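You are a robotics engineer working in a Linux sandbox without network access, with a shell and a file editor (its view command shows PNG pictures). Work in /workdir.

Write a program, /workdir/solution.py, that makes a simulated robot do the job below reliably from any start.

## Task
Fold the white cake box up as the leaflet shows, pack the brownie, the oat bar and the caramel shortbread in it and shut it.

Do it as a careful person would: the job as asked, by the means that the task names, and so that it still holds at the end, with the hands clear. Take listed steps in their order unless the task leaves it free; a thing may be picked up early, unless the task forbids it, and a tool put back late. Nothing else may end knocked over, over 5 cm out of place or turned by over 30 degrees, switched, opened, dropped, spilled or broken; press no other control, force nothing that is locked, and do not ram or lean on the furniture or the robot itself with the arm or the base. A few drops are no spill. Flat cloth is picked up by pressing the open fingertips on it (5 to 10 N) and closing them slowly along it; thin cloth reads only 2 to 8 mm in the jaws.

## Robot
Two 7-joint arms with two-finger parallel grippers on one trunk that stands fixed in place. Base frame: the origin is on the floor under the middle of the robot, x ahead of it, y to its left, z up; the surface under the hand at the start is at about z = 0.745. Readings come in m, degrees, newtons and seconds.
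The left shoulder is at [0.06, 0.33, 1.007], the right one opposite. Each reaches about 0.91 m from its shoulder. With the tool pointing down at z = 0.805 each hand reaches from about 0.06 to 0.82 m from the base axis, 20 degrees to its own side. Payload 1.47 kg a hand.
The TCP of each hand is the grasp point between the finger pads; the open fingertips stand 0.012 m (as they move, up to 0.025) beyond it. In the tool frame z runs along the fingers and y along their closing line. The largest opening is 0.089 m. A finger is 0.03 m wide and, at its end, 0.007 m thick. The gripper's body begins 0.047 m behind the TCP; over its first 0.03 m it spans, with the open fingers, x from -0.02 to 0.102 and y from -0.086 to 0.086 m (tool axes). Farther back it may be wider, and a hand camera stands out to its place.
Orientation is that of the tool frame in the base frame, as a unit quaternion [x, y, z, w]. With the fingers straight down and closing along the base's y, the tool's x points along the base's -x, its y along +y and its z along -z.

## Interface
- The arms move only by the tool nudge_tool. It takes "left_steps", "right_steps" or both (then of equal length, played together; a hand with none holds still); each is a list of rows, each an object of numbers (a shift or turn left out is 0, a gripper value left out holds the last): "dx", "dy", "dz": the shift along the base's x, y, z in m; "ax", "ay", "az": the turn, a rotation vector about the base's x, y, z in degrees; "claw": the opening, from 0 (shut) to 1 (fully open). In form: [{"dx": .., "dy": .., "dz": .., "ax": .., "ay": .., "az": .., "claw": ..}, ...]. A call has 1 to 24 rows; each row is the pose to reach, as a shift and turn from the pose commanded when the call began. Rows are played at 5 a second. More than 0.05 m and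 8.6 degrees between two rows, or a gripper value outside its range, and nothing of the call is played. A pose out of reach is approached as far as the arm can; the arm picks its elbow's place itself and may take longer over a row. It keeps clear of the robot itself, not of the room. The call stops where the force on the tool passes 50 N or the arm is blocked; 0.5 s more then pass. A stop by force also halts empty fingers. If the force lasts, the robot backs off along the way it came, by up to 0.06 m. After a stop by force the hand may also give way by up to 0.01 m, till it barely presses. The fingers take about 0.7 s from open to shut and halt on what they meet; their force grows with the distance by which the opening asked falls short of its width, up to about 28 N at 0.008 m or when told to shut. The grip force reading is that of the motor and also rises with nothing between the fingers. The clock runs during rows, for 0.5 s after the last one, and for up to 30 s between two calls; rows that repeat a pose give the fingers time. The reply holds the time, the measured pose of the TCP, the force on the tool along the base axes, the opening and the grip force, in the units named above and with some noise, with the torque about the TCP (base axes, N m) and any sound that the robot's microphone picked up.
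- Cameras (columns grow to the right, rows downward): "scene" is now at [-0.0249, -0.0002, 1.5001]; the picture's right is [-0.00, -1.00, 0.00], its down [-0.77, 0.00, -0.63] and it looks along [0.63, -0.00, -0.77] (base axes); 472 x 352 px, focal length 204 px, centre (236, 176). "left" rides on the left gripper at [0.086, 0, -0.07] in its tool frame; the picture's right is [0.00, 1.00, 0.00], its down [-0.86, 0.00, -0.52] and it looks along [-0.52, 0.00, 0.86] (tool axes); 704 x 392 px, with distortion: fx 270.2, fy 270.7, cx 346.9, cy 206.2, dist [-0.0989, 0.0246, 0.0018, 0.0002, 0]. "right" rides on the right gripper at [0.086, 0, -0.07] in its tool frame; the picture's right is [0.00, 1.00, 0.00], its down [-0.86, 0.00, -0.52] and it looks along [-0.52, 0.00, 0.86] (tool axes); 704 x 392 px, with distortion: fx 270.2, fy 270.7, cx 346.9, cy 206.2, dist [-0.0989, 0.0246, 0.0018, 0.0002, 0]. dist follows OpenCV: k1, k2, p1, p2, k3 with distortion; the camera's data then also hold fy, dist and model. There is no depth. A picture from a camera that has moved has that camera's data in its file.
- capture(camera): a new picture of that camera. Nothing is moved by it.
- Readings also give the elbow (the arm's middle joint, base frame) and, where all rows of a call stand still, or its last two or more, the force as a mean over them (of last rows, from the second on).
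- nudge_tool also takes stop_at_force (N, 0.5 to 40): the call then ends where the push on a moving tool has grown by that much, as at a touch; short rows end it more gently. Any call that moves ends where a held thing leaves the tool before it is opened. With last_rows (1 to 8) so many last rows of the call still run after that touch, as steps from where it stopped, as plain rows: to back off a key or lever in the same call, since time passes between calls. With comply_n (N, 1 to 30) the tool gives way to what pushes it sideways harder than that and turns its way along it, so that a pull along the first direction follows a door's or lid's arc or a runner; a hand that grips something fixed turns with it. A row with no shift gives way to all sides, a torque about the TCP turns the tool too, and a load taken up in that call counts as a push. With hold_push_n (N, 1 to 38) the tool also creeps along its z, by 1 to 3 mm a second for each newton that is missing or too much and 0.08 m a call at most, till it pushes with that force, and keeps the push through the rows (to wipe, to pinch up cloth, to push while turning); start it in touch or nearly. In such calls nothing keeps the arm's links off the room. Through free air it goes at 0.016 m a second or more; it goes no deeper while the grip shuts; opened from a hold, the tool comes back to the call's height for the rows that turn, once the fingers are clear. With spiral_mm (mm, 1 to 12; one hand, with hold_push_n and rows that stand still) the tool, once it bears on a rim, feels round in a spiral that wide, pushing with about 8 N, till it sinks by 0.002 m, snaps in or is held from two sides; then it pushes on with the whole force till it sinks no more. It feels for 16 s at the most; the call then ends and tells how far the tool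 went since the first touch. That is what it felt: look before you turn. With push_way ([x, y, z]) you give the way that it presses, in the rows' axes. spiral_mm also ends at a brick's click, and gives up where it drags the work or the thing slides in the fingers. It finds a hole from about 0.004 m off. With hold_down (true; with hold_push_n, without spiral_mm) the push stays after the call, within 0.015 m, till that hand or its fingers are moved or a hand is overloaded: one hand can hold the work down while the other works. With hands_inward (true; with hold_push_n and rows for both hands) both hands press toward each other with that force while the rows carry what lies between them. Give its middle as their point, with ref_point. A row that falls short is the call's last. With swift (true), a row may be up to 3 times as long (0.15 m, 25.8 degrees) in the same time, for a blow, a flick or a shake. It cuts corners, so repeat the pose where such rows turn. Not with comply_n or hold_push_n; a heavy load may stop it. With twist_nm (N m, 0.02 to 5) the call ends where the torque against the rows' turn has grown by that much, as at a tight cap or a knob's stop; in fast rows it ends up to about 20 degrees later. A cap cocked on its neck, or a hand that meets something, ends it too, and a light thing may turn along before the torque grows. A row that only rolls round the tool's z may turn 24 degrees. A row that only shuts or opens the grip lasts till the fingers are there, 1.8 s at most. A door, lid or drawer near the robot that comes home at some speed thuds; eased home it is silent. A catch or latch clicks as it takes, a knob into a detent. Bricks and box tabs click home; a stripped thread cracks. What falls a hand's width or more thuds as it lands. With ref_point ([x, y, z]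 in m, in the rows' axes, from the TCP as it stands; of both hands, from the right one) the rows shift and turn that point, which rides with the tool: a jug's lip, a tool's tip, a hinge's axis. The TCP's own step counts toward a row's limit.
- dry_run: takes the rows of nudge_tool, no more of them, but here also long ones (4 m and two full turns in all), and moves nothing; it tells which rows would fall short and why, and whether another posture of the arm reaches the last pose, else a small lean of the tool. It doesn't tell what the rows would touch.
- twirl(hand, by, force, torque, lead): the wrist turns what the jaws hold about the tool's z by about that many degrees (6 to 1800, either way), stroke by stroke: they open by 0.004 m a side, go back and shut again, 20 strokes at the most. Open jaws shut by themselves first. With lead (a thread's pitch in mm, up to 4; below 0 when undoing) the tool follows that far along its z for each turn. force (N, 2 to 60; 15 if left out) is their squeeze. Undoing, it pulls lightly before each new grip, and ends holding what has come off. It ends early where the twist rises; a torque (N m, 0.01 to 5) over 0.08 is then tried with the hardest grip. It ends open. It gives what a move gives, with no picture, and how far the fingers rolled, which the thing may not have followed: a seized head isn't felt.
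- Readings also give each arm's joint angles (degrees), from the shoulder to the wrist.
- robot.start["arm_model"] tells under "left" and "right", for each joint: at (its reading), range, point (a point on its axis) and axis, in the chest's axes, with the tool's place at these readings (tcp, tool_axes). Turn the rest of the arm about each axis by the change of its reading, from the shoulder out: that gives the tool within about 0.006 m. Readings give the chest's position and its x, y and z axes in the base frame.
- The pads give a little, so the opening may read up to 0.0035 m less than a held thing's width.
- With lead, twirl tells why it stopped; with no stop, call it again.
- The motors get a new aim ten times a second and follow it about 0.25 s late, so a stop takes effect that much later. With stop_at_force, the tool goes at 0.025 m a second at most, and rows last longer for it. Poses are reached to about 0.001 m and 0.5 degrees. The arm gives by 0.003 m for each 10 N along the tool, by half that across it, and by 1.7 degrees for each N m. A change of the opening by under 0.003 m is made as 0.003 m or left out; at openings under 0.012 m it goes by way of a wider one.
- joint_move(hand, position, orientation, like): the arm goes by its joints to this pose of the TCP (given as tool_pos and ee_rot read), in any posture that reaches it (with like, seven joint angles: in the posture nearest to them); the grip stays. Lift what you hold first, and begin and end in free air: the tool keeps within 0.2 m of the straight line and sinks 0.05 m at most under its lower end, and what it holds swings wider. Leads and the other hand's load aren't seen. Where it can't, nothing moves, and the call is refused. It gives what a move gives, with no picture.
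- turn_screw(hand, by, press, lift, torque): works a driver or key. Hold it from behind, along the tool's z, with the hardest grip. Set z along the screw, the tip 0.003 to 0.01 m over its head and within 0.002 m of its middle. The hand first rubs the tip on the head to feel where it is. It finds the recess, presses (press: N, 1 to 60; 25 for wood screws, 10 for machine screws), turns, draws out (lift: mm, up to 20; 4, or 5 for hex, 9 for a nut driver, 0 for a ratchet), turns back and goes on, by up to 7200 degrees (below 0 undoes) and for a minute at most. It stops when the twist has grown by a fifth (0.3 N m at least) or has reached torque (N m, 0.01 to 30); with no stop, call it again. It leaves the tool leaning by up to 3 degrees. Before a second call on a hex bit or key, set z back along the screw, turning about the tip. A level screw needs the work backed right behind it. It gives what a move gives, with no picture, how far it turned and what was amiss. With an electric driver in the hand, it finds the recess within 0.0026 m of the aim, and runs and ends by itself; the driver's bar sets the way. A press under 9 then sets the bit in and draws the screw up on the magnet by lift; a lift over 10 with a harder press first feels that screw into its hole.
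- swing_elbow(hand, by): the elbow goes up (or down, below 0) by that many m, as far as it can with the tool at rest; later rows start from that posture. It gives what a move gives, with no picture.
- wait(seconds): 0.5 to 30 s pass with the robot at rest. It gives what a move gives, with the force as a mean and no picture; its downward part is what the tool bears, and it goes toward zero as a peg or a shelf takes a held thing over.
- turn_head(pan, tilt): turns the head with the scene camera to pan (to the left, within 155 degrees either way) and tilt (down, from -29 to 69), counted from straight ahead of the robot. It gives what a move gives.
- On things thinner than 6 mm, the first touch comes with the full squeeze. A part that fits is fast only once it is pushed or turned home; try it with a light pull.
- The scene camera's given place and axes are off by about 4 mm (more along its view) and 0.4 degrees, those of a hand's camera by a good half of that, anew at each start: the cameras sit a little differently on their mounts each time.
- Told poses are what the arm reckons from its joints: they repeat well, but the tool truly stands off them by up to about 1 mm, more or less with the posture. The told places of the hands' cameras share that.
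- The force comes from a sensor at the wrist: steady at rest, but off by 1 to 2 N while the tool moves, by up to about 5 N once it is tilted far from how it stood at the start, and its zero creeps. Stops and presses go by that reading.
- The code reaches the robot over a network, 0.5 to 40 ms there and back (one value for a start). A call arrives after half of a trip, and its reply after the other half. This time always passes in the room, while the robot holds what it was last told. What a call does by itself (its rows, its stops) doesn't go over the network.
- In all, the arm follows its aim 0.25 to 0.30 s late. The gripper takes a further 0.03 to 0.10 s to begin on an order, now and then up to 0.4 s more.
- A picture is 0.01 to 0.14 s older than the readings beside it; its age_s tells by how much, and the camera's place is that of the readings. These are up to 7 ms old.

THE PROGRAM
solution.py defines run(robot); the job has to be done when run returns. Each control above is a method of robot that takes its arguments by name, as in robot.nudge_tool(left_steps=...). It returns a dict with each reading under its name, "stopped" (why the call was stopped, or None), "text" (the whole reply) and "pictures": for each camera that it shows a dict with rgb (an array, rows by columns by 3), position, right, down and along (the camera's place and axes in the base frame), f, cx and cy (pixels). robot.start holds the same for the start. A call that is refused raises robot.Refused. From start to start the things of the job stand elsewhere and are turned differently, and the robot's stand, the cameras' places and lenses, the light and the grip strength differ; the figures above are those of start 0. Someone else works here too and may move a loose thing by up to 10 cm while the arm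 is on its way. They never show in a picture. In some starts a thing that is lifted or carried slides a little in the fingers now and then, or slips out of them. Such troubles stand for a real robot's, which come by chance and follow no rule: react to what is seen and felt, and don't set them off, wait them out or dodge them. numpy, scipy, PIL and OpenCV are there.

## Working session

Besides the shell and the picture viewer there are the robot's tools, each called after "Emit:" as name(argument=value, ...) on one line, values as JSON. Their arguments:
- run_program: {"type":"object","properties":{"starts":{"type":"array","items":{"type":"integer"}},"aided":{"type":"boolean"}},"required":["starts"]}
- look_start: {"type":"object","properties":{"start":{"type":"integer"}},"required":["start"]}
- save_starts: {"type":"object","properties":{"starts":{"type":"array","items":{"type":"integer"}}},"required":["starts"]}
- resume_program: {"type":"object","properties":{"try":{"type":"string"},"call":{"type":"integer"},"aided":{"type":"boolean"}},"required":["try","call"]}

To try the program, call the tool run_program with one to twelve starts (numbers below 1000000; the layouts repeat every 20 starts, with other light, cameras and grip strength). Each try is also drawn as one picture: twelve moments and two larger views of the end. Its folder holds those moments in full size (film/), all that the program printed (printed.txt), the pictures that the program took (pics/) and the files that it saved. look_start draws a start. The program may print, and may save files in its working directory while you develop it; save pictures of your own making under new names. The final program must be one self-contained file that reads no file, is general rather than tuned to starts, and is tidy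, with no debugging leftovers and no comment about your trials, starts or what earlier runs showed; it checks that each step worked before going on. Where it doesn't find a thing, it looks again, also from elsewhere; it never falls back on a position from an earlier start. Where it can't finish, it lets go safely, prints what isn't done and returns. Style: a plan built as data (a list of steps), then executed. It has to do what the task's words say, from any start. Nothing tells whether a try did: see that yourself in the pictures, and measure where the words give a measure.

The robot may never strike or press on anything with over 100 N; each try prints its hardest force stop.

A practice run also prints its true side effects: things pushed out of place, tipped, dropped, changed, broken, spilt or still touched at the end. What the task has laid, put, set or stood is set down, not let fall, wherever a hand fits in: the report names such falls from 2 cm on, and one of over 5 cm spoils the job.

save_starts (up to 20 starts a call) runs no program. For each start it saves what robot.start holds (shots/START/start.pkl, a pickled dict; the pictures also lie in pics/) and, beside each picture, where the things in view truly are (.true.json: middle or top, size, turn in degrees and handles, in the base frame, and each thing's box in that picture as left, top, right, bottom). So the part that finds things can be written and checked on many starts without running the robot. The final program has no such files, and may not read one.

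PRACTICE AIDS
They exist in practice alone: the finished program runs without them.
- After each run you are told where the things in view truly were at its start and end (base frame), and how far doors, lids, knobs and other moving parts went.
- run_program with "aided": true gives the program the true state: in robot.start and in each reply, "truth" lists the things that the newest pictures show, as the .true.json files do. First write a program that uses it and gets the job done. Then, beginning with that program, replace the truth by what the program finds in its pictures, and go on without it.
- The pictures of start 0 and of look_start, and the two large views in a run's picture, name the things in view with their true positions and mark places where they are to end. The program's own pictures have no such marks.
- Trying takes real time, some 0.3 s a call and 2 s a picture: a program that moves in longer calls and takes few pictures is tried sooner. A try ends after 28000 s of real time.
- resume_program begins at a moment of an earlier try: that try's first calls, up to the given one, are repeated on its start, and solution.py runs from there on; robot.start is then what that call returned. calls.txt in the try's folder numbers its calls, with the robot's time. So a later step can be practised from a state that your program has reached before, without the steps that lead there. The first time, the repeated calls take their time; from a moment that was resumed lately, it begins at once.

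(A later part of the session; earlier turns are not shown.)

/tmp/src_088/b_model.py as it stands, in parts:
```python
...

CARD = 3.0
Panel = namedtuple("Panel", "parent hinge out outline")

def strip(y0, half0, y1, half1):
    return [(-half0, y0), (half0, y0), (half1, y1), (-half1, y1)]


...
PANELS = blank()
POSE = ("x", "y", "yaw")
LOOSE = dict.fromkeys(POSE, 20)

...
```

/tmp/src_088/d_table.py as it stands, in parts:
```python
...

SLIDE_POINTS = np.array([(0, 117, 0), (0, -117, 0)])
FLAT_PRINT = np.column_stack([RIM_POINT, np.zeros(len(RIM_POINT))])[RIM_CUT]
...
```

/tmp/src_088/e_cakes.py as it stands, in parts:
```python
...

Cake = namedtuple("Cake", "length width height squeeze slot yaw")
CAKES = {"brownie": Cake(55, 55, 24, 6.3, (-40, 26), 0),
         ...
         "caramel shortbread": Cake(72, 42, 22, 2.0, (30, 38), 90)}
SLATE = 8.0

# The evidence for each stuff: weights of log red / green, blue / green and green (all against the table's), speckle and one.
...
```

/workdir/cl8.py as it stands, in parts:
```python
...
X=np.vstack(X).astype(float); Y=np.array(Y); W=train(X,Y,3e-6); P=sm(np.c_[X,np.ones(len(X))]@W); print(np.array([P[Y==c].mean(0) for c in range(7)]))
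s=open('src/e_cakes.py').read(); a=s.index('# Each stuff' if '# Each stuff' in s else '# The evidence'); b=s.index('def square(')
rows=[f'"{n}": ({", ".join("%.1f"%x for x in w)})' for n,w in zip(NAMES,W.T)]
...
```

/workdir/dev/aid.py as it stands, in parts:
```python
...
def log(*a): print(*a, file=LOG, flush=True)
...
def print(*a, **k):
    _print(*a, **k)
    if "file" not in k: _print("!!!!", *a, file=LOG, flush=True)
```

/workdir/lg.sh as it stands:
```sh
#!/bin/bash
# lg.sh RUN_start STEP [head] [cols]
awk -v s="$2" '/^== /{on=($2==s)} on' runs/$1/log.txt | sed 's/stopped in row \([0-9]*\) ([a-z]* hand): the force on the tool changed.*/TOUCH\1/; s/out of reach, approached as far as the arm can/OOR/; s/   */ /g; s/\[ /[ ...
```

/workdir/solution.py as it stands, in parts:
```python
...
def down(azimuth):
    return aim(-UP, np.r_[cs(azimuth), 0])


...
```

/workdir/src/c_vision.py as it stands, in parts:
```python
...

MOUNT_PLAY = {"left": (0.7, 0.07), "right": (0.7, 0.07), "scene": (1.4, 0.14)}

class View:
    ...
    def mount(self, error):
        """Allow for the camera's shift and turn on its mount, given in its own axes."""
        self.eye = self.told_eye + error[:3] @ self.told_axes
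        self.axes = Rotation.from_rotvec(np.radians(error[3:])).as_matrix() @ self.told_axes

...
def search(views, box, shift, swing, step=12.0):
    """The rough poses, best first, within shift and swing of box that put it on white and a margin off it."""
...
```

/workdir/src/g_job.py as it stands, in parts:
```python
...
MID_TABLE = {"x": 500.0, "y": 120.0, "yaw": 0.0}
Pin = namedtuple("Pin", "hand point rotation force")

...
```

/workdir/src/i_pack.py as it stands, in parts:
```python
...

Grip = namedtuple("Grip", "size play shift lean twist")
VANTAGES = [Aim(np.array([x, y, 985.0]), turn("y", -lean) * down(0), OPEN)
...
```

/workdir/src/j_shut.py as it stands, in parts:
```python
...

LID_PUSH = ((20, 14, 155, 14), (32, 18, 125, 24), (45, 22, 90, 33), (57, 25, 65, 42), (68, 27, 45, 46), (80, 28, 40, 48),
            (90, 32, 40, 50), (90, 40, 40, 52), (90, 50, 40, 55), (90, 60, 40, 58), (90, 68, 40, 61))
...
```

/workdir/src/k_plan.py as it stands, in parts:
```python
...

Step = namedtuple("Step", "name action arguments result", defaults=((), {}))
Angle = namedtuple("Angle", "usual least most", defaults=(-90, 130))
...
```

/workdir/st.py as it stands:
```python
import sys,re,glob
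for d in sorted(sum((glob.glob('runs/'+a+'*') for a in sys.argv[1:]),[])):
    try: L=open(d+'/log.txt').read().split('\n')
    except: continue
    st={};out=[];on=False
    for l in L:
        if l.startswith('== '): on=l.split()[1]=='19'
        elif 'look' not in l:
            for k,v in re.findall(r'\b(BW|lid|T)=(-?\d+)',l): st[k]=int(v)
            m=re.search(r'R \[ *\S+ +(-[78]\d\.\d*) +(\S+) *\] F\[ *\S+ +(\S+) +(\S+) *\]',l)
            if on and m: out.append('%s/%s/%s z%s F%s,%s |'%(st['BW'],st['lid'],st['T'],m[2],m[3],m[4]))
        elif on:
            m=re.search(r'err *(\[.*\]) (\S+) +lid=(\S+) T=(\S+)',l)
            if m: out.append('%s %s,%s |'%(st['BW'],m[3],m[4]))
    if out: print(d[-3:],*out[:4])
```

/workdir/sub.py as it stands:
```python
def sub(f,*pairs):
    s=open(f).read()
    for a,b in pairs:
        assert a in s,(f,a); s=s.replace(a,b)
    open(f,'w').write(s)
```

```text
truly, at the end (base frame, m): white cake box middle [0.478, 0.134, 0.746], turned 1.0 degrees; white cake box wall top middle [0.479, 0.045, 0.798], turned to 78.1 degrees (shut 90.0, open 0.0); white cake box lid flap middle [0.479, 0.052, 0.775], turned to 90.2 degrees (shut 90.0, open 0.0); white cake box front wall middle [0.479, 0.042, 0.772], turned to 89.6 degrees (shut 90.0, open 0.0); white cake box inner wall middle [0.479, 0.049, 0.774], turned to 101.0 degrees (shut 90.0, open 0.0); white cake box back wall middle [0.476, 0.225, 0.772], turned to 90.2 degrees (shut 90.0, open 0.0); white cake box right front ear middle [0.537, 0.046, 0.772], turned to 89.6 degrees (shut 90.0, open 0.0); white cake box right back ear middle [0.535, 0.223, 0.772], turned to 89.8 degrees (shut 90.0, open 0.0); white cake box lid middle [0.478, 0.138, 0.797], turned to 90.1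 degrees (shut 90.0, open 0.0); white cake box right lid wing middle [0.56, 0.136, 0.777], turned to 90.2 degrees (shut 90.0, open 0.0); white cake box left lid wing middle [0.396, 0.134, 0.777], turned to 90.3 degrees (shut 90.0, open 0.0); white cake box right side middle [0.565, 0.135, 0.772], turned to 89.2 degrees (shut 90.0, open 0.0); white cake box left side middle [0.391, 0.132, 0.772], turned to 89.2 degrees (shut 90.0, open 0.0); serving slate middle [0.613, -0.264, 0.749], turned -162.0 degrees; cake box leaflet middle [0.833, 0.1, 0.878], turned -91.0 degrees
truly, parts that move: white cake box left side turns from 90 (shut) to 0 (open) degrees: 0 at the start, 0 to 161.4 on the way, 89.2 at the end; white cake box left back ear turns from 90 (shut) to 0 (open) degrees: 0 at the start, -78.7 to 157.6 on the way, 89.8 at the end; white cake box left front ear turns from 90 (shut) to 0 (open) degrees: -0 at the start, -78.8 to 157 on the way, 89.6 at the end; white cake box back wall turns from 90 (shut) to 0 (open) degrees: -0 at the start, -0.7 to 90.5 on the way, 90.2 at the end; white cake box front wall turns from 90 (shut) to 0 (open) degrees: -0 at the start, -0.1 to 90.5 on the way, 89.6 at the end; white cake box wall top turns from 90 (shut) to 0 (open) degrees: -0 at the start, -0 to 80.2 on the way, 78.1 at the end; white cake box left lid wing turns from 90 (shut) to 0 (open) degrees: 0 at the start, -0.3 to 172 on the way, 90.3 at the end; white cake box inner wall turns from 90 (shut) to 0 (open) degrees: 0 at the start, 0 to 125.9 on the way, 101 at the end
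END None

start 419: the program ran to its end; ended at 776 s after 487 calls; force stops 0; side effects: none; picture: runs/091_start419/film.png
truly, at the start (base frame, m): white cake box middle [0.459, 0.223, 0.746], turned 4.0 degrees; brownie middle [0.45, -0.25, 0.765], turned 9.0 degrees; white cake box inside top [0.458, 0.225, 0.748], turned 4.0 degrees; oat bar middle [0.442, -0.16, 0.764], turned 2.0 degrees; caramel shortbread middle [0.435, -0.07, 0.764], turned 7.0 degrees; serving slate middle [0.442, -0.16, 0.749], turned 5.0 degrees; white cake box left side middle [0.347, 0.215, 0.746], turned to 0.0 degrees (shut 90.0, open 0.0); white cake box front wall middle [0.467, 0.106, 0.746], turned to -0.0 degrees (shut 90.0, open 0.0); white cake box left front ear middle [0.356, 0.098, 0.746], turned to -0.0 degrees (shut 90.0, open 0.0); white cake box back wall middle [0.45, 0.34, 0.746], turned to -0.0 degrees (shut 90.0, open 0.0); white cake box wall top middle [0.47, 0.078, 0.746], turned to -0.0 degrees (shut 90.0, open 0.0); white cake box left back ear middle [0.338, 0.331, 0.746], turned to 0.0 degrees (shut 90.0, open 0.0); white cake box inner wall middle [0.472, 0.049, 0.746], turned to 0.0 degrees (shut 90.0, open 0.0); white cake box right side middle [0.57, 0.232, 0.746], turned to 0.0 degrees (shut 90.0, open 0.0); white cake box right front ear middle [0.579, 0.115, 0.746], turned to -0.0 degrees (shut 90.0, open 0.0); white cake box right back ear middle [0.561, 0.348, 0.746], turned to 0.0 degrees (shut 90.0, open 0.0)
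truly, at the end (base frame, m): white cake box middle [0.458, 0.157, 0.746], turned 1.0 degrees; white cake box wall top middle [0.46, 0.069, 0.798], turned to 78.3 degrees (shut 90.0, open 0.0); white cake box back wall middle [0.456, 0.249, 0.772], turned to 90.0 degrees (shut 90.0, open 0.0); white cake box lid flap middle [0.46, 0.076, 0.776], turned to 90.0 degrees (shut 90.0, open 0.0); white cake box front wall middle [0.46, 0.065, 0.772], turned to 89.6 degrees (shut 90.0, open 0.0); white cake box inner wall middle [0.46, 0.072, 0.774], turned to 100.8 degrees (shut 90.0, open 0.0); white cake box right front ear middle [0.518, 0.07, 0.772], turned to 89.6 degrees (shut 90.0, open 0.0); white cake box right back ear middle [0.514, 0.247, 0.772], turned to 89.6 degrees (shut 90.0, open 0.0); white cake box lid middle [0.458, 0.162, 0.797], turned to 90.2 degrees (shut 90.0, open 0.0); white cake box left lid wing middle [0.376, 0.157, 0.777], turned to 90.1 degrees (shut 90.0, open 0.0); white cake box right lid wing middle [0.54, 0.161, 0.777], turned to 90.1 degrees (shut 90.0, open 0.0); white cake box left side middle [0.371, 0.155, 0.772], turned to 89.2 degrees (shut 90.0, open 0.0); white cake box right side middle [0.545, 0.159, 0.772], turned to 89.2 degrees (shut 90.0, open 0.0); serving slate middle [0.442, -0.16, 0.749], turned 5.0 degrees; cake box leaflet middle [0.758, 0.328, 0.878], turned -81.0 degrees
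truly, parts that move: white cake box left side turns from 90 (shut) to 0 (open) degrees: 0 at the start, 0 to 161.1 on the way, 89.2 at the end; white cake box front wall turns from 90 (shut) to 0 (open) degrees: -0 at the start, -0.1 to 90.6 on the way, 89.6 at the end; white cake box left front ear turns from 90 (shut) to 0 (open) degrees: -0 at the start, -77.9 to 156.1 on the way, 89.6 at the end; white cake box back wall turns from 90 (shut) to 0 (open) degrees: -0 at the start, -0.7 to 90.5 on the way, 90 at the end; white cake box wall top turns from 90 (shut) to 0 (open) degrees: -0 at the start, -0 to 80.4 on the way, 78.3 at the end; white cake box left back ear turns from 90 (shut) to 0 (open) degrees: 0 at the start, -77.8 to 156.2 on the way, 90 at the end; white cake box inner wall turns from 90 (shut) to 0 (open) degrees: 0 at the start, 0 to 126.1 on the way, 100.8 at the end; white cake box right side turns from 90 (shut) to 0 (open) degrees: 0 at the start, 0 to 160.8 on the way, 89.2 at the end
END None

start 420: the program ran to its end; ended at 762 s after 464 calls; force stops 0; side effects: none; picture: runs/091_start420/film.png
truly, at the start (base frame, m): white cake box middle [0.584, 0.096, 0.746], turned 20.0 degrees; brownie middle [0.57, -0.277, 0.765], turned -58.0 degrees; white cake box inside top [0.583, 0.098, 0.748], turned 20.0 degrees; oat bar middle [0.65, -0.235, 0.764], turned -65.0 degrees; caramel shortbread middle [0.73, -0.193, 0.764], turned -60.0 degrees; white cake box left side middle [0.478, 0.058, 0.746], turned to 0.0 degrees (shut 90.0, open 0.0); white cake box left back ear middle [0.439, 0.168, 0.746], turned to 0.0 degrees (shut 90.0, open 0.0); white cake box back wall middle [0.544, 0.206, 0.746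], turned to -0.0 degrees (shut 90.0, open 0.0); white cake box left front ear middle [0.518, -0.053, 0.746], turned to -0.0 degrees (shut 90.0, open 0.0); white cake box left lid wing middle [0.409, 0.28, 0.746], turned to 0.0 degrees (shut 90.0, open 0.0); white cake box front wall middle [0.624, -0.014, 0.746], turned to -0.0 degrees (shut 90.0, open 0.0); serving slate middle [0.65, -0.235, 0.749], turned -62.0 degrees; white cake box wall top middle [0.633, -0.041, 0.746], turned to -0.0 degrees (shut 90.0, open 0.0); white cake box lid middle [0.506, 0.312, 0.746], turned to 0.0 degrees (shut 90.0, open 0.0); white cake box right side middle [0.689, 0.134, 0.746], turned to 0.0 degrees (shut 90.0, open 0.0); white cake box inner wall middle [0.643, -0.068, 0.746], turned to 0.0 degrees (shut 90.0, open 0.0)
truly, at the end (base frame, m): white cake box middle [0.486, 0.133, 0.746], turned -1.0 degrees; white cake box wall top middle [0.485, 0.044, 0.798], turned to 78.7 degrees (shut 90.0, open 0.0); white cake box lid flap middle [0.485, 0.052, 0.775], turned to 90.1 degrees (shut 90.0, open 0.0); white cake box front wall middle [0.485, 0.041, 0.772], turned to 89.6 degrees (shut 90.0, open 0.0); white cake box inner wall middle [0.485, 0.048, 0.774], turned to 100.3 degrees (shut 90.0, open 0.0); white cake box back wall middle [0.487, 0.224, 0.772], turned to 90.2 degrees (shut 90.0, open 0.0); white cake box right front ear middle [0.542, 0.044, 0.772], turned to 89.6 degrees (shut 90.0, open 0.0); white cake box right back ear middle [0.546, 0.22, 0.772], turned to 89.8 degrees (shut 90.0, open 0.0); white cake box lid middle [0.486, 0.138, 0.797], turned to 90.1 degrees (shut 90.0, open 0.0); white cake box right lid wing middle [0.567, 0.133, 0.777], turned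 to 92.0 degrees (shut 90.0, open 0.0); white cake box left lid wing middle [0.405, 0.136, 0.777], turned to 91.6 degrees (shut 90.0, open 0.0); white cake box right side middle [0.573, 0.132, 0.772], turned to 89.2 degrees (shut 90.0, open 0.0); white cake box left side middle [0.399, 0.134, 0.772], turned to 89.2 degrees (shut 90.0, open 0.0); serving slate middle [0.65, -0.235, 0.749], turned -62.0 degrees; cake box leaflet middle [0.878, 0.213, 0.878], turned -77.0 degrees
truly, parts that move: white cake box left side turns from 90 (shut) to 0 (open) degrees: 0 at the start, -1.1 to 161.1 on the way, 89.2 at the end; white cake box left back ear turns from 90 (shut) to 0 (open) degrees: 0 at the start, -77.7 to 156.7 on the way, 89.8 at the end; white cake box back wall turns from 90 (shut) to 0 (open) degrees: -0 at the start, -0.8 to 90.5 on the way, 90.2 at the end; white cake box left front ear turns from 90 (shut) to 0 (open) degrees: -0 at the start, -77.8 to 158.5 on the way, 89.6 at the end; white cake box left lid wing turns from 90 (shut) to 0 (open) degrees: 0 at the start, -0.5 to 172 on the way, 91.6 at the end; white cake box front wall turns from 90 (shut) to 0 (open) degrees: -0 at the start, -0.1 to 90.6 on the way, 89.6 at the end; white cake box wall top turns from 90 (shut) to 0 (open) degrees: -0 at the start, -0 to 80.8 on the way, 78.7 at the end; white cake box lid turns from 90 (shut) to 0 (open) degrees: 0 at the start, -0.5 to 90.1 on the way, 90.1 at the end
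END None

start 426: the program ran to its end; ended at 807 s after 498 calls; force stops 0; side effects: none; picture: runs/091_start426/film.png
truly, at the start (base frame, m): white cake box middle [0.463, 0.082, 0.746], turned 8.0 degrees; brownie middle [0.655, -0.241, 0.765], turned -70.0 degrees; white cake box inside top [0.463, 0.084, 0.748], turned 8.0 degrees; oat bar middle [0.742, -0.217, 0.764], turned -77.0 degrees; caramel shortbread middle [0.828, -0.193, 0.764], turned -72.0 degrees; white cake box inner wall middle [0.487, -0.091, 0.746], turned to 0.0 degrees (shut 90.0, open 0.0); white cake box wall top middle [0.483, -0.063, 0.746], turned to -0.0 degrees (shut 90.0, open 0.0); white cake box left side middle [0.352, 0.067, 0.746], turned to 0.0 degrees (shut 90.0, open 0.0); white cake box front wall middle [0.479, -0.034, 0.746], turned to -0.0 degrees (shut 90.0, open 0.0); white cake box left back ear middle [0.336, 0.182, 0.746], turned to 0.0 degrees (shut 90.0, open 0.0); white cake box left front ear middle [0.368, -0.05, 0.746], turned to -0.0 degrees (shut 90.0, open 0.0); white cake box back wall middle [0.447, 0.198, 0.746], turned to -0.0 degrees (shut 90.0, open 0.0); white cake box right front ear middle [0.59, -0.019, 0.746], turned to -0.0 degrees (shut 90.0, open 0.0); serving slate middle [0.742, -0.217, 0.749], turned -74.0 degrees; white cake box right side middle [0.574, 0.098, 0.746], turned to 0.0 degrees (shut 90.0, open 0.0); white cake box right back ear middle [0.558, 0.213, 0.746], turned to 0.0 degrees (shut 90.0, open 0.0)
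truly, at the end (base frame, m): white cake box middle [0.47, 0.145, 0.746], turned 2.0 degrees; white cake box wall top middle [0.474, 0.057, 0.798], turned to 79.0 degrees (shut 90.0, open 0.0); white cake box lid flap middle [0.473, 0.064, 0.777], turned to 90.2 degrees (shut 90.0, open 0.0); white cake box back wall middle [0.467, 0.237, 0.772], turned to 90.0 degrees (shut 90.0, open 0.0); white cake box front wall middle [0.474, 0.053, 0.772], turned to 89.5 degrees (shut 90.0, open 0.0); white cake box inner wall middle [0.473, 0.06, 0.774], turned to 100.0 degrees (shut 90.0, open 0.0); white cake box right back ear middle [0.525, 0.236, 0.772], turned to 89.6 degrees (shut 90.0, open 0.0); white cake box right front ear middle [0.531, 0.059, 0.772], turned to 89.6 degrees (shut 90.0, open 0.0); white cake box lid middle [0.47, 0.15, 0.798], turned to 90.0 degrees (shut 90.0, open 0.0); white cake box left lid wing middle [0.389, 0.144, 0.778], turned to 90.6 degrees (shut 90.0, open 0.0); white cake box right lid wing middle [0.552, 0.15, 0.778], turned to 90.5 degrees (shut 90.0, open 0.0); white cake box left side middle [0.384, 0.142, 0.772], turned to 89.2 degrees (shut 90.0, open 0.0); white cake box right side middle [0.557, 0.148, 0.772], turned to 89.2 degrees (shut 90.0, open 0.0); cake box leaflet middle [0.763, 0.206, 0.878], turned -88.0 degrees; serving slate middle [0.742, -0.217, 0.749], turned -74.0 degrees
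truly, parts that move: white cake box inner wall turns from 90 (shut) to 0 (open) degrees: 0 at the start, 0 to 125.8 on the way, 100 at the end; white cake box wall top turns from 90 (shut) to 0 (open) degrees: -0 at the start, -0 to 81.2 on the way, 79 at the end; white cake box left side turns from 90 (shut) to 0 (open) degrees: 0 at the start, 0 to 161.2 on the way, 89.2 at the end; white cake box front wall turns from 90 (shut) to 0 (open) degrees: -0 at the start, -0.1 to 90.6 on the way, 89.5 at the end; white cake box left back ear turns from 90 (shut) to 0 (open) degrees: 0 at the start, -78.1 to 156.1 on the way, 90 at the end; white cake box left front ear turns from 90 (shut) to 0 (open) degrees: -0 at the start, -78.2 to 156.9 on the way, 89.6 at the end; white cake box back wall turns from 90 (shut) to 0 (open) degrees: -0 at the start, -0.8 to 90.5 on the way, 90 at the end; white cake box right front ear turns from 90 (shut) to 0 (open) degrees: -0 at the start, -76.7 to 90.6 on the way, 89.6 at the end
END None

start 427: the program ran to its end; ended at 761 s after 485 calls; force stops 0; side effects: none; picture: runs/091_start427/film.png
truly, at the start (base frame, m): white cake box middle [0.448, 0.197, 0.746], turned -15.0 degrees; brownie middle [0.566, -0.061, 0.765], turned -164.0 degrees; white cake box inside top [0.448, 0.198, 0.748], turned -15.0 degrees; oat bar middle [0.585, -0.149, 0.764], turned -171.0 degrees; caramel shortbread middle [0.604, -0.237, 0.764], turned -166.0 degrees; serving slate middle [0.585, -0.149, 0.749], turned -168.0 degrees; white cake box inner wall middle [0.402, 0.028, 0.746], turned to 0.0 degrees (shut 90.0, open 0.0); white cake box right side middle [0.556, 0.167, 0.746], turned to 0.0 degrees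 (shut 90.0, open 0.0); white cake box front wall middle [0.417, 0.084, 0.746], turned to -0.0 degrees (shut 90.0, open 0.0); white cake box wall top middle [0.409, 0.056, 0.746], turned to -0.0 degrees (shut 90.0, open 0.0); white cake box left side middle [0.34, 0.226, 0.746], turned to 0.0 degrees (shut 90.0, open 0.0); white cake box back wall middle [0.479, 0.31, 0.746], turned to -0.0 degrees (shut 90.0, open 0.0); white cake box right front ear middle [0.525, 0.054, 0.746], turned to -0.0 degrees (shut 90.0, open 0.0); white cake box right back ear middle [0.587, 0.279, 0.746], turned to 0.0 degrees (shut 90.0, open 0.0); white cake box left front ear middle [0.309, 0.113, 0.746], turned to -0.0 degrees (shut 90.0, open 0.0); white cake box left back ear middle [0.371, 0.339, 0.746], turned to 0.0 degrees (shut 90.0, open 0.0)
truly, at the end (base frame, m): white cake box middle [0.464, 0.154, 0.746], turned 1.0 degrees; white cake box wall top middle [0.466, 0.065, 0.798], turned to 79.5 degrees (shut 90.0, open 0.0); white cake box lid flap middle [0.466, 0.073, 0.777], turned to 89.9 degrees (shut 90.0, open 0.0); white cake box back wall middle [0.462, 0.246, 0.772], turned to 89.8 degrees (shut 90.0, open 0.0); white cake box front wall middle [0.466, 0.062, 0.772], turned to 89.5 degrees (shut 90.0, open 0.0); white cake box inner wall middle [0.466, 0.069, 0.774], turned to 99.5 degrees (shut 90.0, open 0.0); white cake box right front ear middle [0.524, 0.067, 0.772], turned to 89.6 degrees (shut 90.0, open 0.0); white cake box right back ear middle [0.52, 0.244, 0.772], turned to 89.6 degrees (shut 90.0, open 0.0); white cake box lid middle [0.464, 0.159, 0.798], turned to 90.2 degrees (shut 90.0, open 0.0); white cake box left lid wing middle [0.382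, 0.154, 0.778], turned to 90.4 degrees (shut 90.0, open 0.0); white cake box right lid wing middle [0.545, 0.158, 0.778], turned to 91.5 degrees (shut 90.0, open 0.0); white cake box left side middle [0.377, 0.152, 0.772], turned to 89.2 degrees (shut 90.0, open 0.0); white cake box right side middle [0.551, 0.156, 0.772], turned to 89.2 degrees (shut 90.0, open 0.0); serving slate middle [0.585, -0.149, 0.749], turned -168.0 degrees; cake box leaflet middle [0.77, 0.255, 0.878], turned -100.0 degrees
truly, parts that move: white cake box inner wall turns from 90 (shut) to 0 (open) degrees: 0 at the start, 0 to 125.4 on the way, 99.5 at the end; white cake box right side turns from 90 (shut) to 0 (open) degrees: 0 at the start, 0 to 160.8 on the way, 89.2 at the end; white cake box front wall turns from 90 (shut) to 0 (open) degrees: -0 at the start, -0.1 to 90.6 on the way, 89.5 at the end; white cake box wall top turns from 90 (shut) to 0 (open) degrees: -0 at the start, -0 to 81.7 on the way, 79.5 at the end; white cake box left side turns from 90 (shut) to 0 (open) degrees: 0 at the start, 0 to 161.1 on the way, 89.2 at the end; white cake box back wall turns from 90 (shut) to 0 (open) degrees: -0 at the start, -0.9 to 90.5 on the way, 89.8 at the end; white cake box right front ear turns from 90 (shut) to 0 (open) degrees: -0 at the start, -77.1 to 90.7 on the way, 89.6 at the end; white cake box right back ear turns from 90 (shut) to 0 (open) degrees: 0 at the start, -77 to 90.1 on the way, 89.6 at the end
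END None

start 428: the program ran to its end; ended at 770 s after 481 calls; force stops 0; side effects: none; picture: runs/091_start428/film.png
truly, at the start (base frame, m): white cake box middle [0.456, 0.067, 0.746], turned 45.0 degrees; brownie middle [0.434, -0.2, 0.765], turned -140.0 degrees; white cake box inside top [0.455, 0.068, 0.748], turned 45.0 degrees; oat bar middle [0.487, -0.273, 0.764], turned -147.0 degrees; caramel shortbread middle [0.54, -0.345, 0.764], turned -142.0 degrees; serving slate middle [0.487, -0.273, 0.749], turned -144.0 degrees; white cake box back wall middle [0.374, 0.15, 0.746], turned to -0.0 degrees (shut 90.0, open 0.0); white cake box right side middle [0.536, 0.146, 0.746], turned to -0.0 degrees (shut 90.0, open 0.0); white cake box right back ear middle [0.454, 0.229, 0.746], turned to 0.0 degrees (shut 90.0, open 0.0); white cake box left front ear middle [0.459, -0.095, 0.746], turned to -0.0 degrees (shut 90.0, open 0.0); white cake box left side middle [0.377, -0.012, 0.746], turned to 0.0 degrees (shut 90.0, open 0.0); white cake box front wall middle [0.539, -0.017, 0.746], turned to -0.0 degrees (shut 90.0, open 0.0); white cake box left back ear middle [0.295, 0.071, 0.746], turned to 0.0 degrees (shut 90.0, open 0.0); white cake box inner wall middle [0.579, -0.057, 0.746], turned to 0.0 degrees (shut 90.0, open 0.0); white cake box right front ear middle [0.619, 0.062, 0.746], turned to -0.0 degrees (shut 90.0, open 0.0); white cake box wall top middle [0.559, -0.037, 0.746], turned to -0.0 degrees (shut 90.0, open 0.0)
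truly, at the end (base frame, m): white cake box middle [0.43, 0.156, 0.746], turned 5.0 degrees; white cake box wall top middle [0.437, 0.068, 0.798], turned to 78.6 degrees (shut 90.0, open 0.0); white cake box lid flap middle [0.437, 0.075, 0.775], turned to 89.8 degrees (shut 90.0, open 0.0); white cake box front wall middle [0.438, 0.065, 0.772], turned to 89.6 degrees (shut 90.0, open 0.0); white cake box back wall middle [0.422, 0.247, 0.772], turned to 90.0 degrees (shut 90.0, open 0.0); white cake box inner wall middle [0.437, 0.072, 0.774], turned to 100.4 degrees (shut 90.0, open 0.0); white cake box right front ear middle [0.495, 0.073, 0.772], turned to 89.6 degrees (shut 90.0, open 0.0); white cake box right back ear middle [0.48, 0.249, 0.772], turned to 89.6 degrees (shut 90.0, open 0.0); white cake box lid middle [0.429, 0.161, 0.797], turned to 90.4 degrees (shut 90.0, open 0.0); white cake box left lid wing middle [0.348, 0.151, 0.777], turned to 91.2 degrees (shut 90.0, open 0.0); white cake box right lid wing middle [0.511, 0.165, 0.777], turned to 90.2 degrees (shut 90.0, open 0.0); white cake box left side middle [0.343, 0.149, 0.772], turned to 89.2 degrees (shut 90.0, open 0.0); white cake box right side middle [0.516, 0.164, 0.772], turned to 89.2 degrees (shut 90.0, open 0.0); serving slate middle [0.487, -0.273, 0.749], turned -144.0 degrees; cake box leaflet middle [0.768, 0.139, 0.878], turned -75.0 degrees
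truly, parts that move: white cake box back wall turns from 90 (shut) to 0 (open) degrees: -0 at the start, -0.4 to 90.5 on the way, 90 at the end; white cake box right side turns from 90 (shut) to 0 (open) degrees: -0 at the start, -0 to 160.9 on the way, 89.2 at the end; white cake box right back ear turns from 90 (shut) to 0 (open) degrees: 0 at the start, -77.3 to 90.1 on the way, 89.6 at the end; white cake box left front ear turns from 90 (shut) to 0 (open) degrees: -0 at the start, -78.1 to 156.9 on the way, 89.8 at the end; white cake box left side turns from 90 (shut) to 0 (open) degrees: 0 at the start, 0 to 161.1 on the way, 89.2 at the end; white cake box front wall turns from 90 (shut) to 0 (open) degrees: -0 at the start, -0.1 to 90.6 on the way, 89.6 at the end; white cake box left back ear turns from 90 (shut) to 0 (open) degrees: 0 at the start, -78 to 158.1 on the way, 90 at the end; white cake box inner wall turns from 90 (shut) to 0 (open) degrees: 0 at the start, 0 to 126.4 on the way, 100.4 at the end
END None

start 432: the program ran to its end; ended at 772 s after 493 calls; force stops 0; side effects: none; picture: runs/091_start432/film.png
truly, at the start (base frame, m): white cake box middle [0.493, 0.122, 0.746], turned 7.0 degrees; brownie middle [0.394, -0.374, 0.765], turned -8.0 degrees; white cake box inside top [0.493, 0.124, 0.748], turned 7.0 degrees; oat bar middle [0.412, -0.286, 0.764], turned -15.0 degrees; caramel shortbread middle [0.43, -0.198, 0.764], turned -10.0 degrees; white cake box left front ear middle [0.397, -0.009, 0.746], turned to -0.0 degrees (shut 90.0, open 0.0); white cake box left side middle [0.382, 0.108, 0.746], turned to 0.0 degrees (shut 90.0, open 0.0); serving slate middle [0.412, -0.286, 0.749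], turned -12.0 degrees; white cake box front wall middle [0.508, 0.006, 0.746], turned to -0.0 degrees (shut 90.0, open 0.0); white cake box wall top middle [0.512, -0.023, 0.746], turned to -0.0 degrees (shut 90.0, open 0.0); white cake box inner wall middle [0.515, -0.051, 0.746], turned to 0.0 degrees (shut 90.0, open 0.0); white cake box left back ear middle [0.368, 0.224, 0.746], turned to 0.0 degrees (shut 90.0, open 0.0); white cake box right front ear middle [0.619, 0.019, 0.746], turned to -0.0 degrees (shut 90.0, open 0.0); white cake box back wall middle [0.479, 0.238, 0.746], turned to -0.0 degrees (shut 90.0, open 0.0); white cake box right side middle [0.605, 0.136, 0.746], turned to 0.0 degrees (shut 90.0, open 0.0)
truly, at the end (base frame, m): white cake box middle [0.449, 0.146, 0.746], turned 3.0 degrees; white cake box wall top middle [0.453, 0.057, 0.798], turned to 78.6 degrees (shut 90.0, open 0.0); white cake box lid flap middle [0.452, 0.064, 0.777], turned to 90.2 degrees (shut 90.0, open 0.0); white cake box front wall middle [0.453, 0.054, 0.772], turned to 89.6 degrees (shut 90.0, open 0.0); white cake box inner wall middle [0.453, 0.061, 0.774], turned to 100.4 degrees (shut 90.0, open 0.0); white cake box back wall middle [0.445, 0.237, 0.772], turned to 90.0 degrees (shut 90.0, open 0.0); white cake box right front ear middle [0.51, 0.06, 0.772], turned to 89.6 degrees (shut 90.0, open 0.0); white cake box right back ear middle [0.503, 0.236, 0.772], turned to 89.6 degrees (shut 90.0, open 0.0); white cake box lid middle [0.449, 0.15, 0.798], turned to 89.9 degrees (shut 90.0, open 0.0); white cake box left lid wing middle [0.367, 0.143, 0.778], turned to 90.6 degrees (shut 90.0, open 0.0); white cake box right lid wing middle [0.53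, 0.151, 0.778], turned to 90.7 degrees (shut 90.0, open 0.0); white cake box left side middle [0.362, 0.142, 0.772], turned to 89.2 degrees (shut 90.0, open 0.0); white cake box right side middle [0.536, 0.149, 0.772], turned to 89.2 degrees (shut 90.0, open 0.0); cake box leaflet middle [0.736, 0.197, 0.878], turned -87.0 degrees; serving slate middle [0.412, -0.286, 0.749], turned -12.0 degrees
truly, parts that move: white cake box left front ear turns from 90 (shut) to 0 (open) degrees: -0 at the start, -78.6 to 156 on the way, 89.6 at the end; white cake box left side turns from 90 (shut) to 0 (open) degrees: 0 at the start, 0 to 161.3 on the way, 89.2 at the end; white cake box front wall turns from 90 (shut) to 0 (open) degrees: -0 at the start, -0 to 90.6 on the way, 89.6 at the end; white cake box wall top turns from 90 (shut) to 0 (open) degrees: -0 at the start, -0 to 80.7 on the way, 78.6 at the end; white cake box inner wall turns from 90 (shut) to 0 (open) degrees: 0 at the start, 0 to 124.4 on the way, 100.4 at the end; white cake box left back ear turns from 90 (shut) to 0 (open) degrees: 0 at the start, -78.6 to 156.4 on the way, 89.6 at the end; white cake box right front ear turns from 90 (shut) to 0 (open) degrees: -0 at the start, -76.8 to 90.8 on the way, 89.6 at the end; white cake box back wall turns from 90 (shut) to 0 (open) degrees: -0 at the start, -0.9 to 90.5 on the way, 90 at the end
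END None
```

```bash
cd /workdir; rm -rf /tmp/src_091; cp -r src /tmp/src_091; python3 mg.py 091_ 088_; python3 st.py 091_ 2>&1 | cut -c1-200
```

```text
0 F 1 calls 8..8 tilt 0 err 0
1 F 10 calls 8..20 tilt 0 err 179
2 F 30 calls 24..29 tilt 0 err 2 fS 88..93 dfS -3..-1 fFE -41..-37 dfFE -2..1 fBE -41..-37 dfBE -1..1
3 F 31 calls 27..30 tilt 0 err 3 nS 88..90 dnS -2..-1 nFE -40..-38 dnFE -2..1 nBE -40..-38 dnBE -1..1
4 F 26 calls 16..20 tilt 0 err 2 nFE 84..86 dnFE -1..1
5 F 28 calls 8..10 tilt 0 err 2 fFE 83..85 dfFE -1..2
6 F 27 calls 15..19 tilt 0 err 3 FW 37..39 dFW -1..1 WT 2..6 dWT -3..1 IW 23..28 dIW -1..4
7 F 37 calls 23..30 tilt 1 err 3 FW 90..90 dFW -2..1 WT 78..82 dWT -2..2 IW 97..101 dIW -1..3
8 F 15 calls 0..14 tilt 0 err 2
9 F 17 calls 14..16 tilt 0 err 2 nBE 86..86 dnBE -1..1
10 F 17 calls 9..13 tilt 0 err 2 fBE 85..86 dfBE -1..1
11 F 32 calls 14..19 tilt 0 err 2 lid 8..12 dlid -0..0 T 1..1 dT -2..1
12 F 33 calls 8..10 tilt 0 err 3 BW 27..35 dBW -3..1 lid 7..14 dlid -1..4 T -1..4 dT -4..3
13 F 31 calls 12..14 tilt 0 err 3 fWg 90..92 dfWg -3..2
14 F 31 calls 13..16 tilt 0 err 3 nWg 90..93 dnWg -2..5
15 F 31 calls 9..11 tilt 0 err 3 T 48..50 dT -3..1
16 F 4 calls 20..24 tilt 0 err 2
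17 F 3 calls 20..35 tilt 0 err 3
18 F 3 calls 20..41 tilt 0 err 2
19 F 24 calls 19..21 tilt 0 err 3 BW 88..90 dBW -3..3 lid 89..92 dlid -2..2
413 86/73/101 z87.7 F-5.,1.1 | 88/79/101 z62.9 F-4.,0.3 | 88/85/92 z61.1 F-4.2,-1.1 | 88/88/92 z63.2 F-1.,0.3 |
414 85/73/102 z88.6 F-4.9,0.9 | 88/79/102 z62.9 F-3.4,0.1 | 88/85/92 z60.4 F-4.4,-1.6 | 89/87/92 z63.2 F-0.5,0.2 |
415 87/71/102 z86.3 F-5.4,-0.7 | 90/76/103 z62.3 F-5.,-1.9 | 90/81/96 z59.9 F-5.8,-3.6 | 90/86/93 z63. F-1.6,-1.7 |
416 86/73/101 z83.3 F-3.1,2. | 90/75/105 z62.2 F-2.4,0.4 | 90/81/98 z59.4 F-4.3,-1.7 | 90/87/93 z63.6 F0.7,1.1 |
417 86/74/98 z81.6 F-3.3,0.3 | 90/76/105 z62.1 F-3.1,-1.4 | 90/82/96 z59.9 F-4.9,-3.3 | 90/87/93 z63.7 F0.2,-0.5 |
418 90/63/106 z89.8 F-2.4,-0.1 | 90/72/116 z62.8 F-1.,-0.3 | 90/75/121 z62.8 F0.2,1. | 90/79/108 z60.9 F-2.,-2.6 |
419 86/74/101 z80.9 F-2.4,0.7 | 90/76/107 z62.3 F-2.,-0.8 | 90/80/107 z59.7 F-3.1,0.1 | 90/83/95 z62.7 F-0.8,-1. |
420 90/63/107 z90.5 F-2.9,-0.3 | 90/72/114 z63.3 F-1.6,0.4 | 90/77/118 z63. F-2.3,2.2 | 90/80/103 z60.5 F-2.8,-0.2 |
426 88/71/98 z81.9 F-2.1,1. | 90/75/105 z61.4 F-1.6,-0.2 | 90/81/98 z59.3 F-3.6,-2.3 | 90/86/94 z62.7 F1.2,0.4 |
427 88/70/102 z85.1 F-3.,0.6 | 90/75/104 z62.6 F-2.8,-0.7 | 90/82/96 z59.7 F-4.8,-2.9 | 90/87/93 z64. F0.2,-0.1 |
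428 85/74/101 z83.7 F-3.,0.2 | 90/76/107 z62.1 F-2.2,-1.1 | 90/81/104 z59.7 F-3.,-0.4 | 90/84/95 z62.7 F-0.2,-1.2 |
432 88/68/106 z90.5 F-4.6,3. | 90/75/108 z62.7 F-4.2,2. | 90/81/103 z60. F-5.8,-0.4 | 90/84/95 z63. F-2.1,1.8 |
```

```bash
cd /workdir && ./lg.sh 091_start418 19 26 170 | tail -19; ./lg.sh 091_start420 19 26 170 | tail -19; ./lg.sh 091_start417 19 26 170 | tail -19
```

```text
 look [477.2 148.1 1.5] err [-0.2 -2. -0. ] 0.90 0.3s
 459 719s R [-0.3 -98.6 31.3] F[-0.2 0.6 -0.2] w0.0/19 j29/-52 |[0 2 1] t0
 460 722s L [-0.1 287. 81.1] F[-0.2 -2.5 2.8] w0.0/17 j-90/-34 |[0 2 1] t0
 461 730s L [-0.3 130.3 100.3] F[-0.1 -2.1 1.9] w0.0/16 j-91/-22 nBE=87 BW=63 lid=20 fBE=87 |[0 2 1] t0
 462 734s L [0.5 61.6 67.7] F[0.6 -0.4 5.4] w0.0/17 j-74/-9 nBE=90 BW=90 lid=63 fBE=90 T=48 |[0 -3 1] t0
 463 735s R [-0.3 -136. 109.5] F[-0.2 0.9 -0.4] w0.0/18 j23/-50 |[0 -3 1] t0
 look [477.1 142.7 1.5] err [0.2 -2.1 0.3] 0.92 lid=63.4+0.8 1.4s
 467 741s R [0.5 -71. 89.8] F[-0.6 -2.4 -0.1] w0.0/19 j26/-51 T=106 |[0 2 1] t0
 468 745s L [0.5 46.9 65.9] F[0.1 2.9 5.7] w0.0/17 j-67/-4 R [0.9 -79. 62.8] F[-0.2 -1. -0.3] w0.0/19 j25/-55 lid=72 T=116 |[0 -8 1] t0
 469 746s L [1. 44.9 63.7] F[-7. 4.5 22. ] w0.0/17 j-63/-1 R [0.7 -80.3 62.8] F[0.7 0.2 1. ] w0.0/19 j25/-55 lid=75 T=121 |[1 -9 1] t0
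 470 748s R [-0.4 -88.7 60.9] F[-1.1 -2. -2.6] w0.0/19 j25/-55 lid=79 T=108 |[1 -9 1] t0
 471 750s R [0.1 -135.7 109.9] F[-0.2 1.2 -0.4] w0.0/19 j21/-50 lid=84 T=94 |[1 -9 1] t0
 472 752s R [0.7 -68.7 105.4] F[0.7 0.6 -0.5] w0.0/19 j42/9 lid=86 T=94 |[1 -9 1] t0
 473 756s R [0.4 -68.5 55.4] F[0.1 0.5 0.8] w0.0/19 j43/2 lid=90 T=90 |[1 -9 1] t0
 474 757s L [0.5 73.3 137.2] F[-0. -1.7 1.3] w0.0/17 j-102/1 |[1 -9 1] t0
 475 759s R [0.1 -68.5 61.9] F[0.3 0.7 -0.5] w0.0/19 j43/3 |[1 -9 1] t0
 476 761s L [-0.7 140.9 200.1] F[0.1 -1.4 0.9] w0.0/17 j-117/9 R [-0.2 -140.2 198.9] F[0.5 0.4 -0.3] w0.0/19 j45/22 |[1 -9 1] t0
 look [477.2 133.5 1. ] err [-0.4 -0.1 -0. ] 0.89 BW=90.2+0.3 lid=90.1-0.6 0.4s
!!!! END None
 look [486. 144.2 -0.6] err [-0.5 -3.3 -0.1] 0.89 0.3s
 444 720s R [0.5 -98.2 32. ] F[0.2 0.2 -0.1] j15/-53 |[0 4 1] t0
 445 723s L [1.2 287. 81.4] F[-0.6 -0.6 1. ] j-86/-32 |[0 4 1] t0
 446 730s L [0.6 129.9 99.3] F[-0.6 0.1 -0.3] j-86/-20 nBE=88 BW=64 lid=18 T=48 fBE=88 |[0 4 1] t0
 447 734s L [2. 61. 66.9] F[-0.8 1.2 3.3] j-69/-6 nBE=90 BW=90 lid=63 fBE=90 |[0 -3 1] t0
 448 736s R [0.2 -136.1 109.3] F[-0.1 -0.3 -0.3] j8/-50 |[0 -3 1] t0
 look [486.5 140.7 -0.6] err [0.5 0. 0. ] 0.93 lid=63.4+0.4 1.4s
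 452 742s R [1. -71.3 90.5] F[-0.2 -2.9 -0.3] j13/-51 T=107
 453 745s L [1.8 46.2 65.6] F[-0.4 4.2 3.7] j-63/-2 R [0.7 -78.5 63.3] F[-0.1 -1.6 0.4] j12/-55 lid=72 T=114 |[0 -7 1] t0
 454 747s L [2.4 44.7 62.1] F[-4.5 6.4 15.5] j-58/1 R [0.7 -81.5 63. ] F[-0.3 -2.3 2.2] j12/-55 lid=77 T=118 |[0 -8 1] t0
 455 748s R [0.2 -88.3 60.5] F[-0.6 -2.8 -0.2] j12/-55 lid=80 T=103 |[0 -8 1] t0
 456 751s R [1.2 -135.7 110.5] F[-0.2 0.1 -0.6] j8/-50 lid=85 T=94 |[0 -8 1] t0
 457 752s R [0.2 -68.5 104.8] F[-0.2 0.2 0.1] j30/14 lid=86 |[0 -8 1] t0
 458 756s R [0.7 -68.6 55.5] F[0. -0.1 1. ] j29/10 lid=90 T=90 |[0 -8 1] t0
 459 758s L [0.5 72.8 135.9] F[-0.6 -0.1 -0.6] j-92/-4 |[0 -8 1] t0
 460 760s R [0.4 -68.8 61.3] F[0.3 -0.1 -0.3] j30/10 |[0 -8 1] t0
 461 762s L [1.3 140.2 200. ] F[-0.3 -0.1 -0.4] j-110/6 R [1.1 -140.6 199.5] F[-0.2 0.1 -0.3] j30/25 |[0 -8 1] t0
 look [483.6 134.3 -1.6] err [-2.5 1.4 -0.9] 0.84 BW=90.2+1.7 lid=90.1-1.3 0.4s
!!!! END None
 look [470.6 157.8 1.5] err [0. -1.1 0. ] 0.90 0.3s
 471 744s R [0.1 -97.6 31.6] F[-0.4 -0.1 -0.4] w0.0/19 j21/-53 |[0 1 1] t0
 472 747s L [1.1 285.7 79.7] F[0.4 1.3 0.5] w0.0/17 j-91/-34 |[0 1 1] t0
 473 754s L [1.8 128.8 99.3] F[0.5 1.6 0.3] w0.0/17 j-93/-22 BW=64 nBE=87 fBE=87 lid=19 T=48 |[0 1 1] t0
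 474 758s L [2.3 61.2 65.9] F[0.6 3.5 4. ] w0.0/18 j-77/-9 BW=90 nBE=90 fBE=90 lid=66 |[0 -3 1] t0
 475 759s R [-1. -135.2 109.5] F[-0.8 -0.1 -0.8] w0.0/18 j14/-50 |[0 -3 1] t0
 look [468.7 153.8 2.5] err [-2.1 -1.3 1.3] 0.93 lid=66.6+0.2 1.4s
 479 766s R [0.5 -74.7 81.6] F[0.6 -3.3 0.3] w0.0/18 j18/-52 BW=86 lid=74 T=98 |[2 1 1] t0
 480 769s L [3.6 45.9 65.5] F[0.1 3.9 6.1] w0.0/17 j-73/-4 R [-0.1 -78.7 62.1] F[0.1 -3.1 -1.4] w0.0/18 j18/-55 BW=90 lid=76 T=105 |[1 0 1] t0
 481 770s L [3.7 44.8 60.7] F[-3.2 5.9 14.6] w0.0/18 j-68/-1 R [-0.1 -82.9 59.9] F[-0.7 -4.9 -3.3] w0.0/19 j18/-55 lid=82 T=96 |[2 0 1] t0
 482 772s R [0.4 -85.8 63.7] F[-0.6 0.2 -0.5] w0.0/19 j17/-55 lid=87 T=93 |[2 0 1] t0
 483 774s R [-0.3 -134.9 109.9] F[-0.5 0. -0.4] w0.0/19 j13/-50 |[2 0 1] t0
 484 776s R [-0.2 -67.1 105.1] F[-0.6 0.2 -0.4] w0.0/18 j35/12 lid=88 T=92 |[1 0 1] t0
 485 780s R [0.1 -67.7 55.3] F[-0.7 -0.2 0.3] w0.0/18 j34/8 lid=90 T=90 |[1 0 1] t0
 486 782s L [2.9 72.3 135.2] F[0.2 0.9 0.2] w0.0/17 j-106/3 fS=89 |[1 0 1] t0
 487 783s R [0.1 -67.9 62.1] F[-0.5 0.1 -0.6] w0.0/19 j34/8 |[1 0 1] t0
 488 785s L [1.9 139.9 199.2] F[0.3 0.9 0. ] w0.0/18 j-120/10 R [-0.4 -139.8 200.6] F[-0.6 0.2 -0.4] w0.0/19 j35/24 |[1 0 1] t0
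 look [471.4 153.2 1.6] err [1.1 -0.5 0.2] 0.86 BW=90.0-1.2 lid=90.2-0.2 0.4s
!!!! END None
```

```bash
cd /workdir && cat > dist.py <<'E'
import sys,re,glob,numpy as np
for d in sorted(sum((glob.glob('runs/'+a+'*') for a in sys.argv[1:]),[])):
    try: L=open(d+'/log.txt').read().split('\n')
    except: continue
    step=None; out=[]; prev=None; C={}
    for l in L:
        if l.startswith('== '): step=int(l.split()[1])
        m=re.search(r'\|\[ *(-?\d+) +(-?\d+) ',l)
        if m:
            p=np.array(m.groups(),float)
            if prev is not None and step>0 and np.linalg.norm(p)-np.linalg.norm(prev)>20 and not(step in(1,8) and re.search(r' [23]\.\d?\] F',l)): out.append(f'box@{step}:{np.linalg.norm(p-prev):.0f}')
            prev=p
        m=re.match(r' +cake (.*?) (True|False) .* true \[(.*?)\]',l)
        if m:
            p=np.array(m[3].split(),float)
            if m[1] in C and 6<np.linalg.norm((p-C[m[1]])[:2])<120: out.append(f'{m[1][:3]}@{step}:{np.linalg.norm((p-C[m[1]])[:2]):.0f}')
            C[m[1]]=p
        if l.startswith('!!!!') and 'END' not in l: out.append(l[-28:])
    if out: print(d[5:],*out,sep=' | ')
E
python3 dist.py 072_ 078_ 082_ 088_ 091_
```

```text
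072_start104 | box@1:37 |  do not hold the rolled wall | he ears: the inner wall jams | he ears: the inner wall jams | he ears: the inner wall jams | he ears: the inner wall jams | the front wall over the ears
072_start105 | wall: a pose is out of reach | wall: a pose is out of reach | box@8:43
072_start107 | pose is now the measured one |  is not seen as it should be | s do not hold the inner wall | box@8:48
072_start108 | s slipped out of the fingers | s slipped out of the fingers | car@18:117
072_start117 | box@8:38
072_start119 | box@8:51 | car@18:45 | hortbread is no longer there | car@18:21
078_start200 | box@1:60
078_start203 | id: the lid does not go down | id: the lid does not go down | the lid: the lid's wings jam | the lid: the lid's wings jam | the lid: the lid's wings jam | !!!! FAILED 19 shut the lid
078_start206 | box@8:23 | car@18:91
078_start209 | pose is now the measured one
078_start210 | box@1:153
078_start211 | box@8:42
078_start212 | box@8:33
082_start300 | box@1:43
082_start305 | box@8:44
082_start306 | box@8:26 | car@18:88
082_start307 | box@8:47
082_start309 | lid: the tuck does not go in | the lid: the lid's wings jam | the lid: the lid's wings jam | the lid: the lid's wings jam | the lid: the lid's wings jam | !!!! FAILED 19 shut the lid
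082_start311 | box@8:41
088_start312 | box@8:32 | car@18:66 | hortbread is no longer there
088_start315 | s slipped out of the fingers
088_start317 | box@8:28
088_start319 | box@8:54
088_start326 | box@8:26 | car@18:91
088_start327 | box@8:41
088_start329 | not felt between the fingers
088_start330 | pose is now the measured one
091_start417 | box@8:25
091_start418 | car@18:30
091_start419 | box@8:52
091_start426 | car@18:89
091_start427 | box@8:42
091_start428 | box@8:20
091_start432 | box@8:33
```

```bash
cd /workdir && python3 - <<'E'
from sub import sub
sub('src/b_model.py',('''CARD = 3.0
Panel =''','''CARD = 3.0  # its thickness
Panel ='''),('''POSE = ("x", "y", "yaw")
''','''POSE = ("x", "y", "yaw")  # a box is a dict of these and of each panel's fold angle
'''))
sub('src/c_vision.py',('''MOUNT_PLAY = {''','''# How far each camera may sit shifted and turned on its mount.
MOUNT_PLAY = {'''))
sub('src/d_table.py',('''SLIDE_POINTS = np''','''# Where the hands press to slide the blank, and the parts of the table that the box and the hands need at each stage.
SLIDE_POINTS = np'''))
sub('src/e_cakes.py',('''Cake = namedtuple''','''# A cake's size, by how much the jaws close beyond its width, and its place and turn in the box.
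Cake = namedtuple'''),('SLATE = 8.0\n','SLATE = 8.0  # its thickness\n'))
sub('src/g_job.py',('''Pin = namedtuple''','''# Where, how and how hard a hand holds the base down.
Pin = namedtuple'''))
sub('src/i_pack.py',('''Grip = namedtuple''','''# The cake's size between the jaws, the play on each side, and the hand's shift, lean and twist on the cake.
Grip = namedtuple'''))
sub('src/j_shut.py',('''LID_PUSH = (''','''# Stages of the push: the angles of back wall and lid, how far up the lid the fingers bear, and the hand's pitch.
LID_PUSH = ('''))
sub('src/k_plan.py',('''Step = namedtuple''','''# A step's result names the folds that the cameras must show after it.
Step = namedtuple'''))
E
python3 mk.py final && python3 - <<'E'
import ast,re
src=open('/workdir/solution.py').read(); t=ast.parse(src); L=src.split('\n')
names=[]
for n in ast.walk(t):
    if isinstance(n,(ast.FunctionDef,ast.ClassDef)): names.append(n.name)
    if isinstance(n,ast.Name) and isinstance(n.ctx,ast.Store): names.append(n.id)
    if isinstance(n,ast.Attribute) and isinstance(n.ctx,ast.Store): names.append(n.attr)
    if isinstance(n,ast.alias): names.append((n.asname or n.name).split('.')[0])
used={n.id for n in ast.walk(t) if isinstance(n,ast.Name) and isinstance(n.ctx,ast.Load)}|{n.attr for n in ast.walk(t) if isinstance(n,ast.Attribute) and isinstance(n.ctx,ast.Load)}
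print('unused',set(names)-used)
for f in ast.walk(t):
    if isinstance(f,ast.FunctionDef):
        loads={n.id for n in ast.walk(f) if isinstance(n,ast.Name) and isinstance(n.ctx,ast.Load)}
        st={a.arg for a in f.args.args}|{n.id for n in ast.walk(f) if isinstance(n,ast.Name) and isinstance(n.ctx,ast.Store)}
        if st-loads-{'_','self'}: print(f.name,st-loads)
for i,l in enumerate(L):
    if len(l)>132: print('long',i+1,len(l))
    if re.match(r'(def|class|# ---)',l) and (L[i-1].strip() or (L[i-2].strip() and not L[i-2].startswith('# ---'))): print('blank',i+1,l[:40])
    if l!=l.rstrip(): print('ws',i+1)
print([l for l in L if re.search(r'\b(open\(|truth|pickle|trial|run \d|start \d|sleep)',l)])
print([l.strip() for l in L if 'print(' in l and 'footprint' not in l])
E
tail -c 200 solution.py | od -c | tail -3
```

```text
1565 lines
unused {'_', 'run'}
search {'row', '_'}
blank 830 # --------------------------------------
long 884 133
long 1072 136
long 1474 133
[]
['print(f"{step.name}: {\', \'.join(faults(job, step, slack))}")', 'print(f"{step.name}: {trouble}")', 'print("Not done:", "; ".join(step.name for step in PLAN[number:]))', 'print("The cakes are packed and the box is shut.")']
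0000260       a   n   d       t   h   e       b   o   x       i   s    
0000300   s   h   u   t   .   "   )  \n
0000310
```

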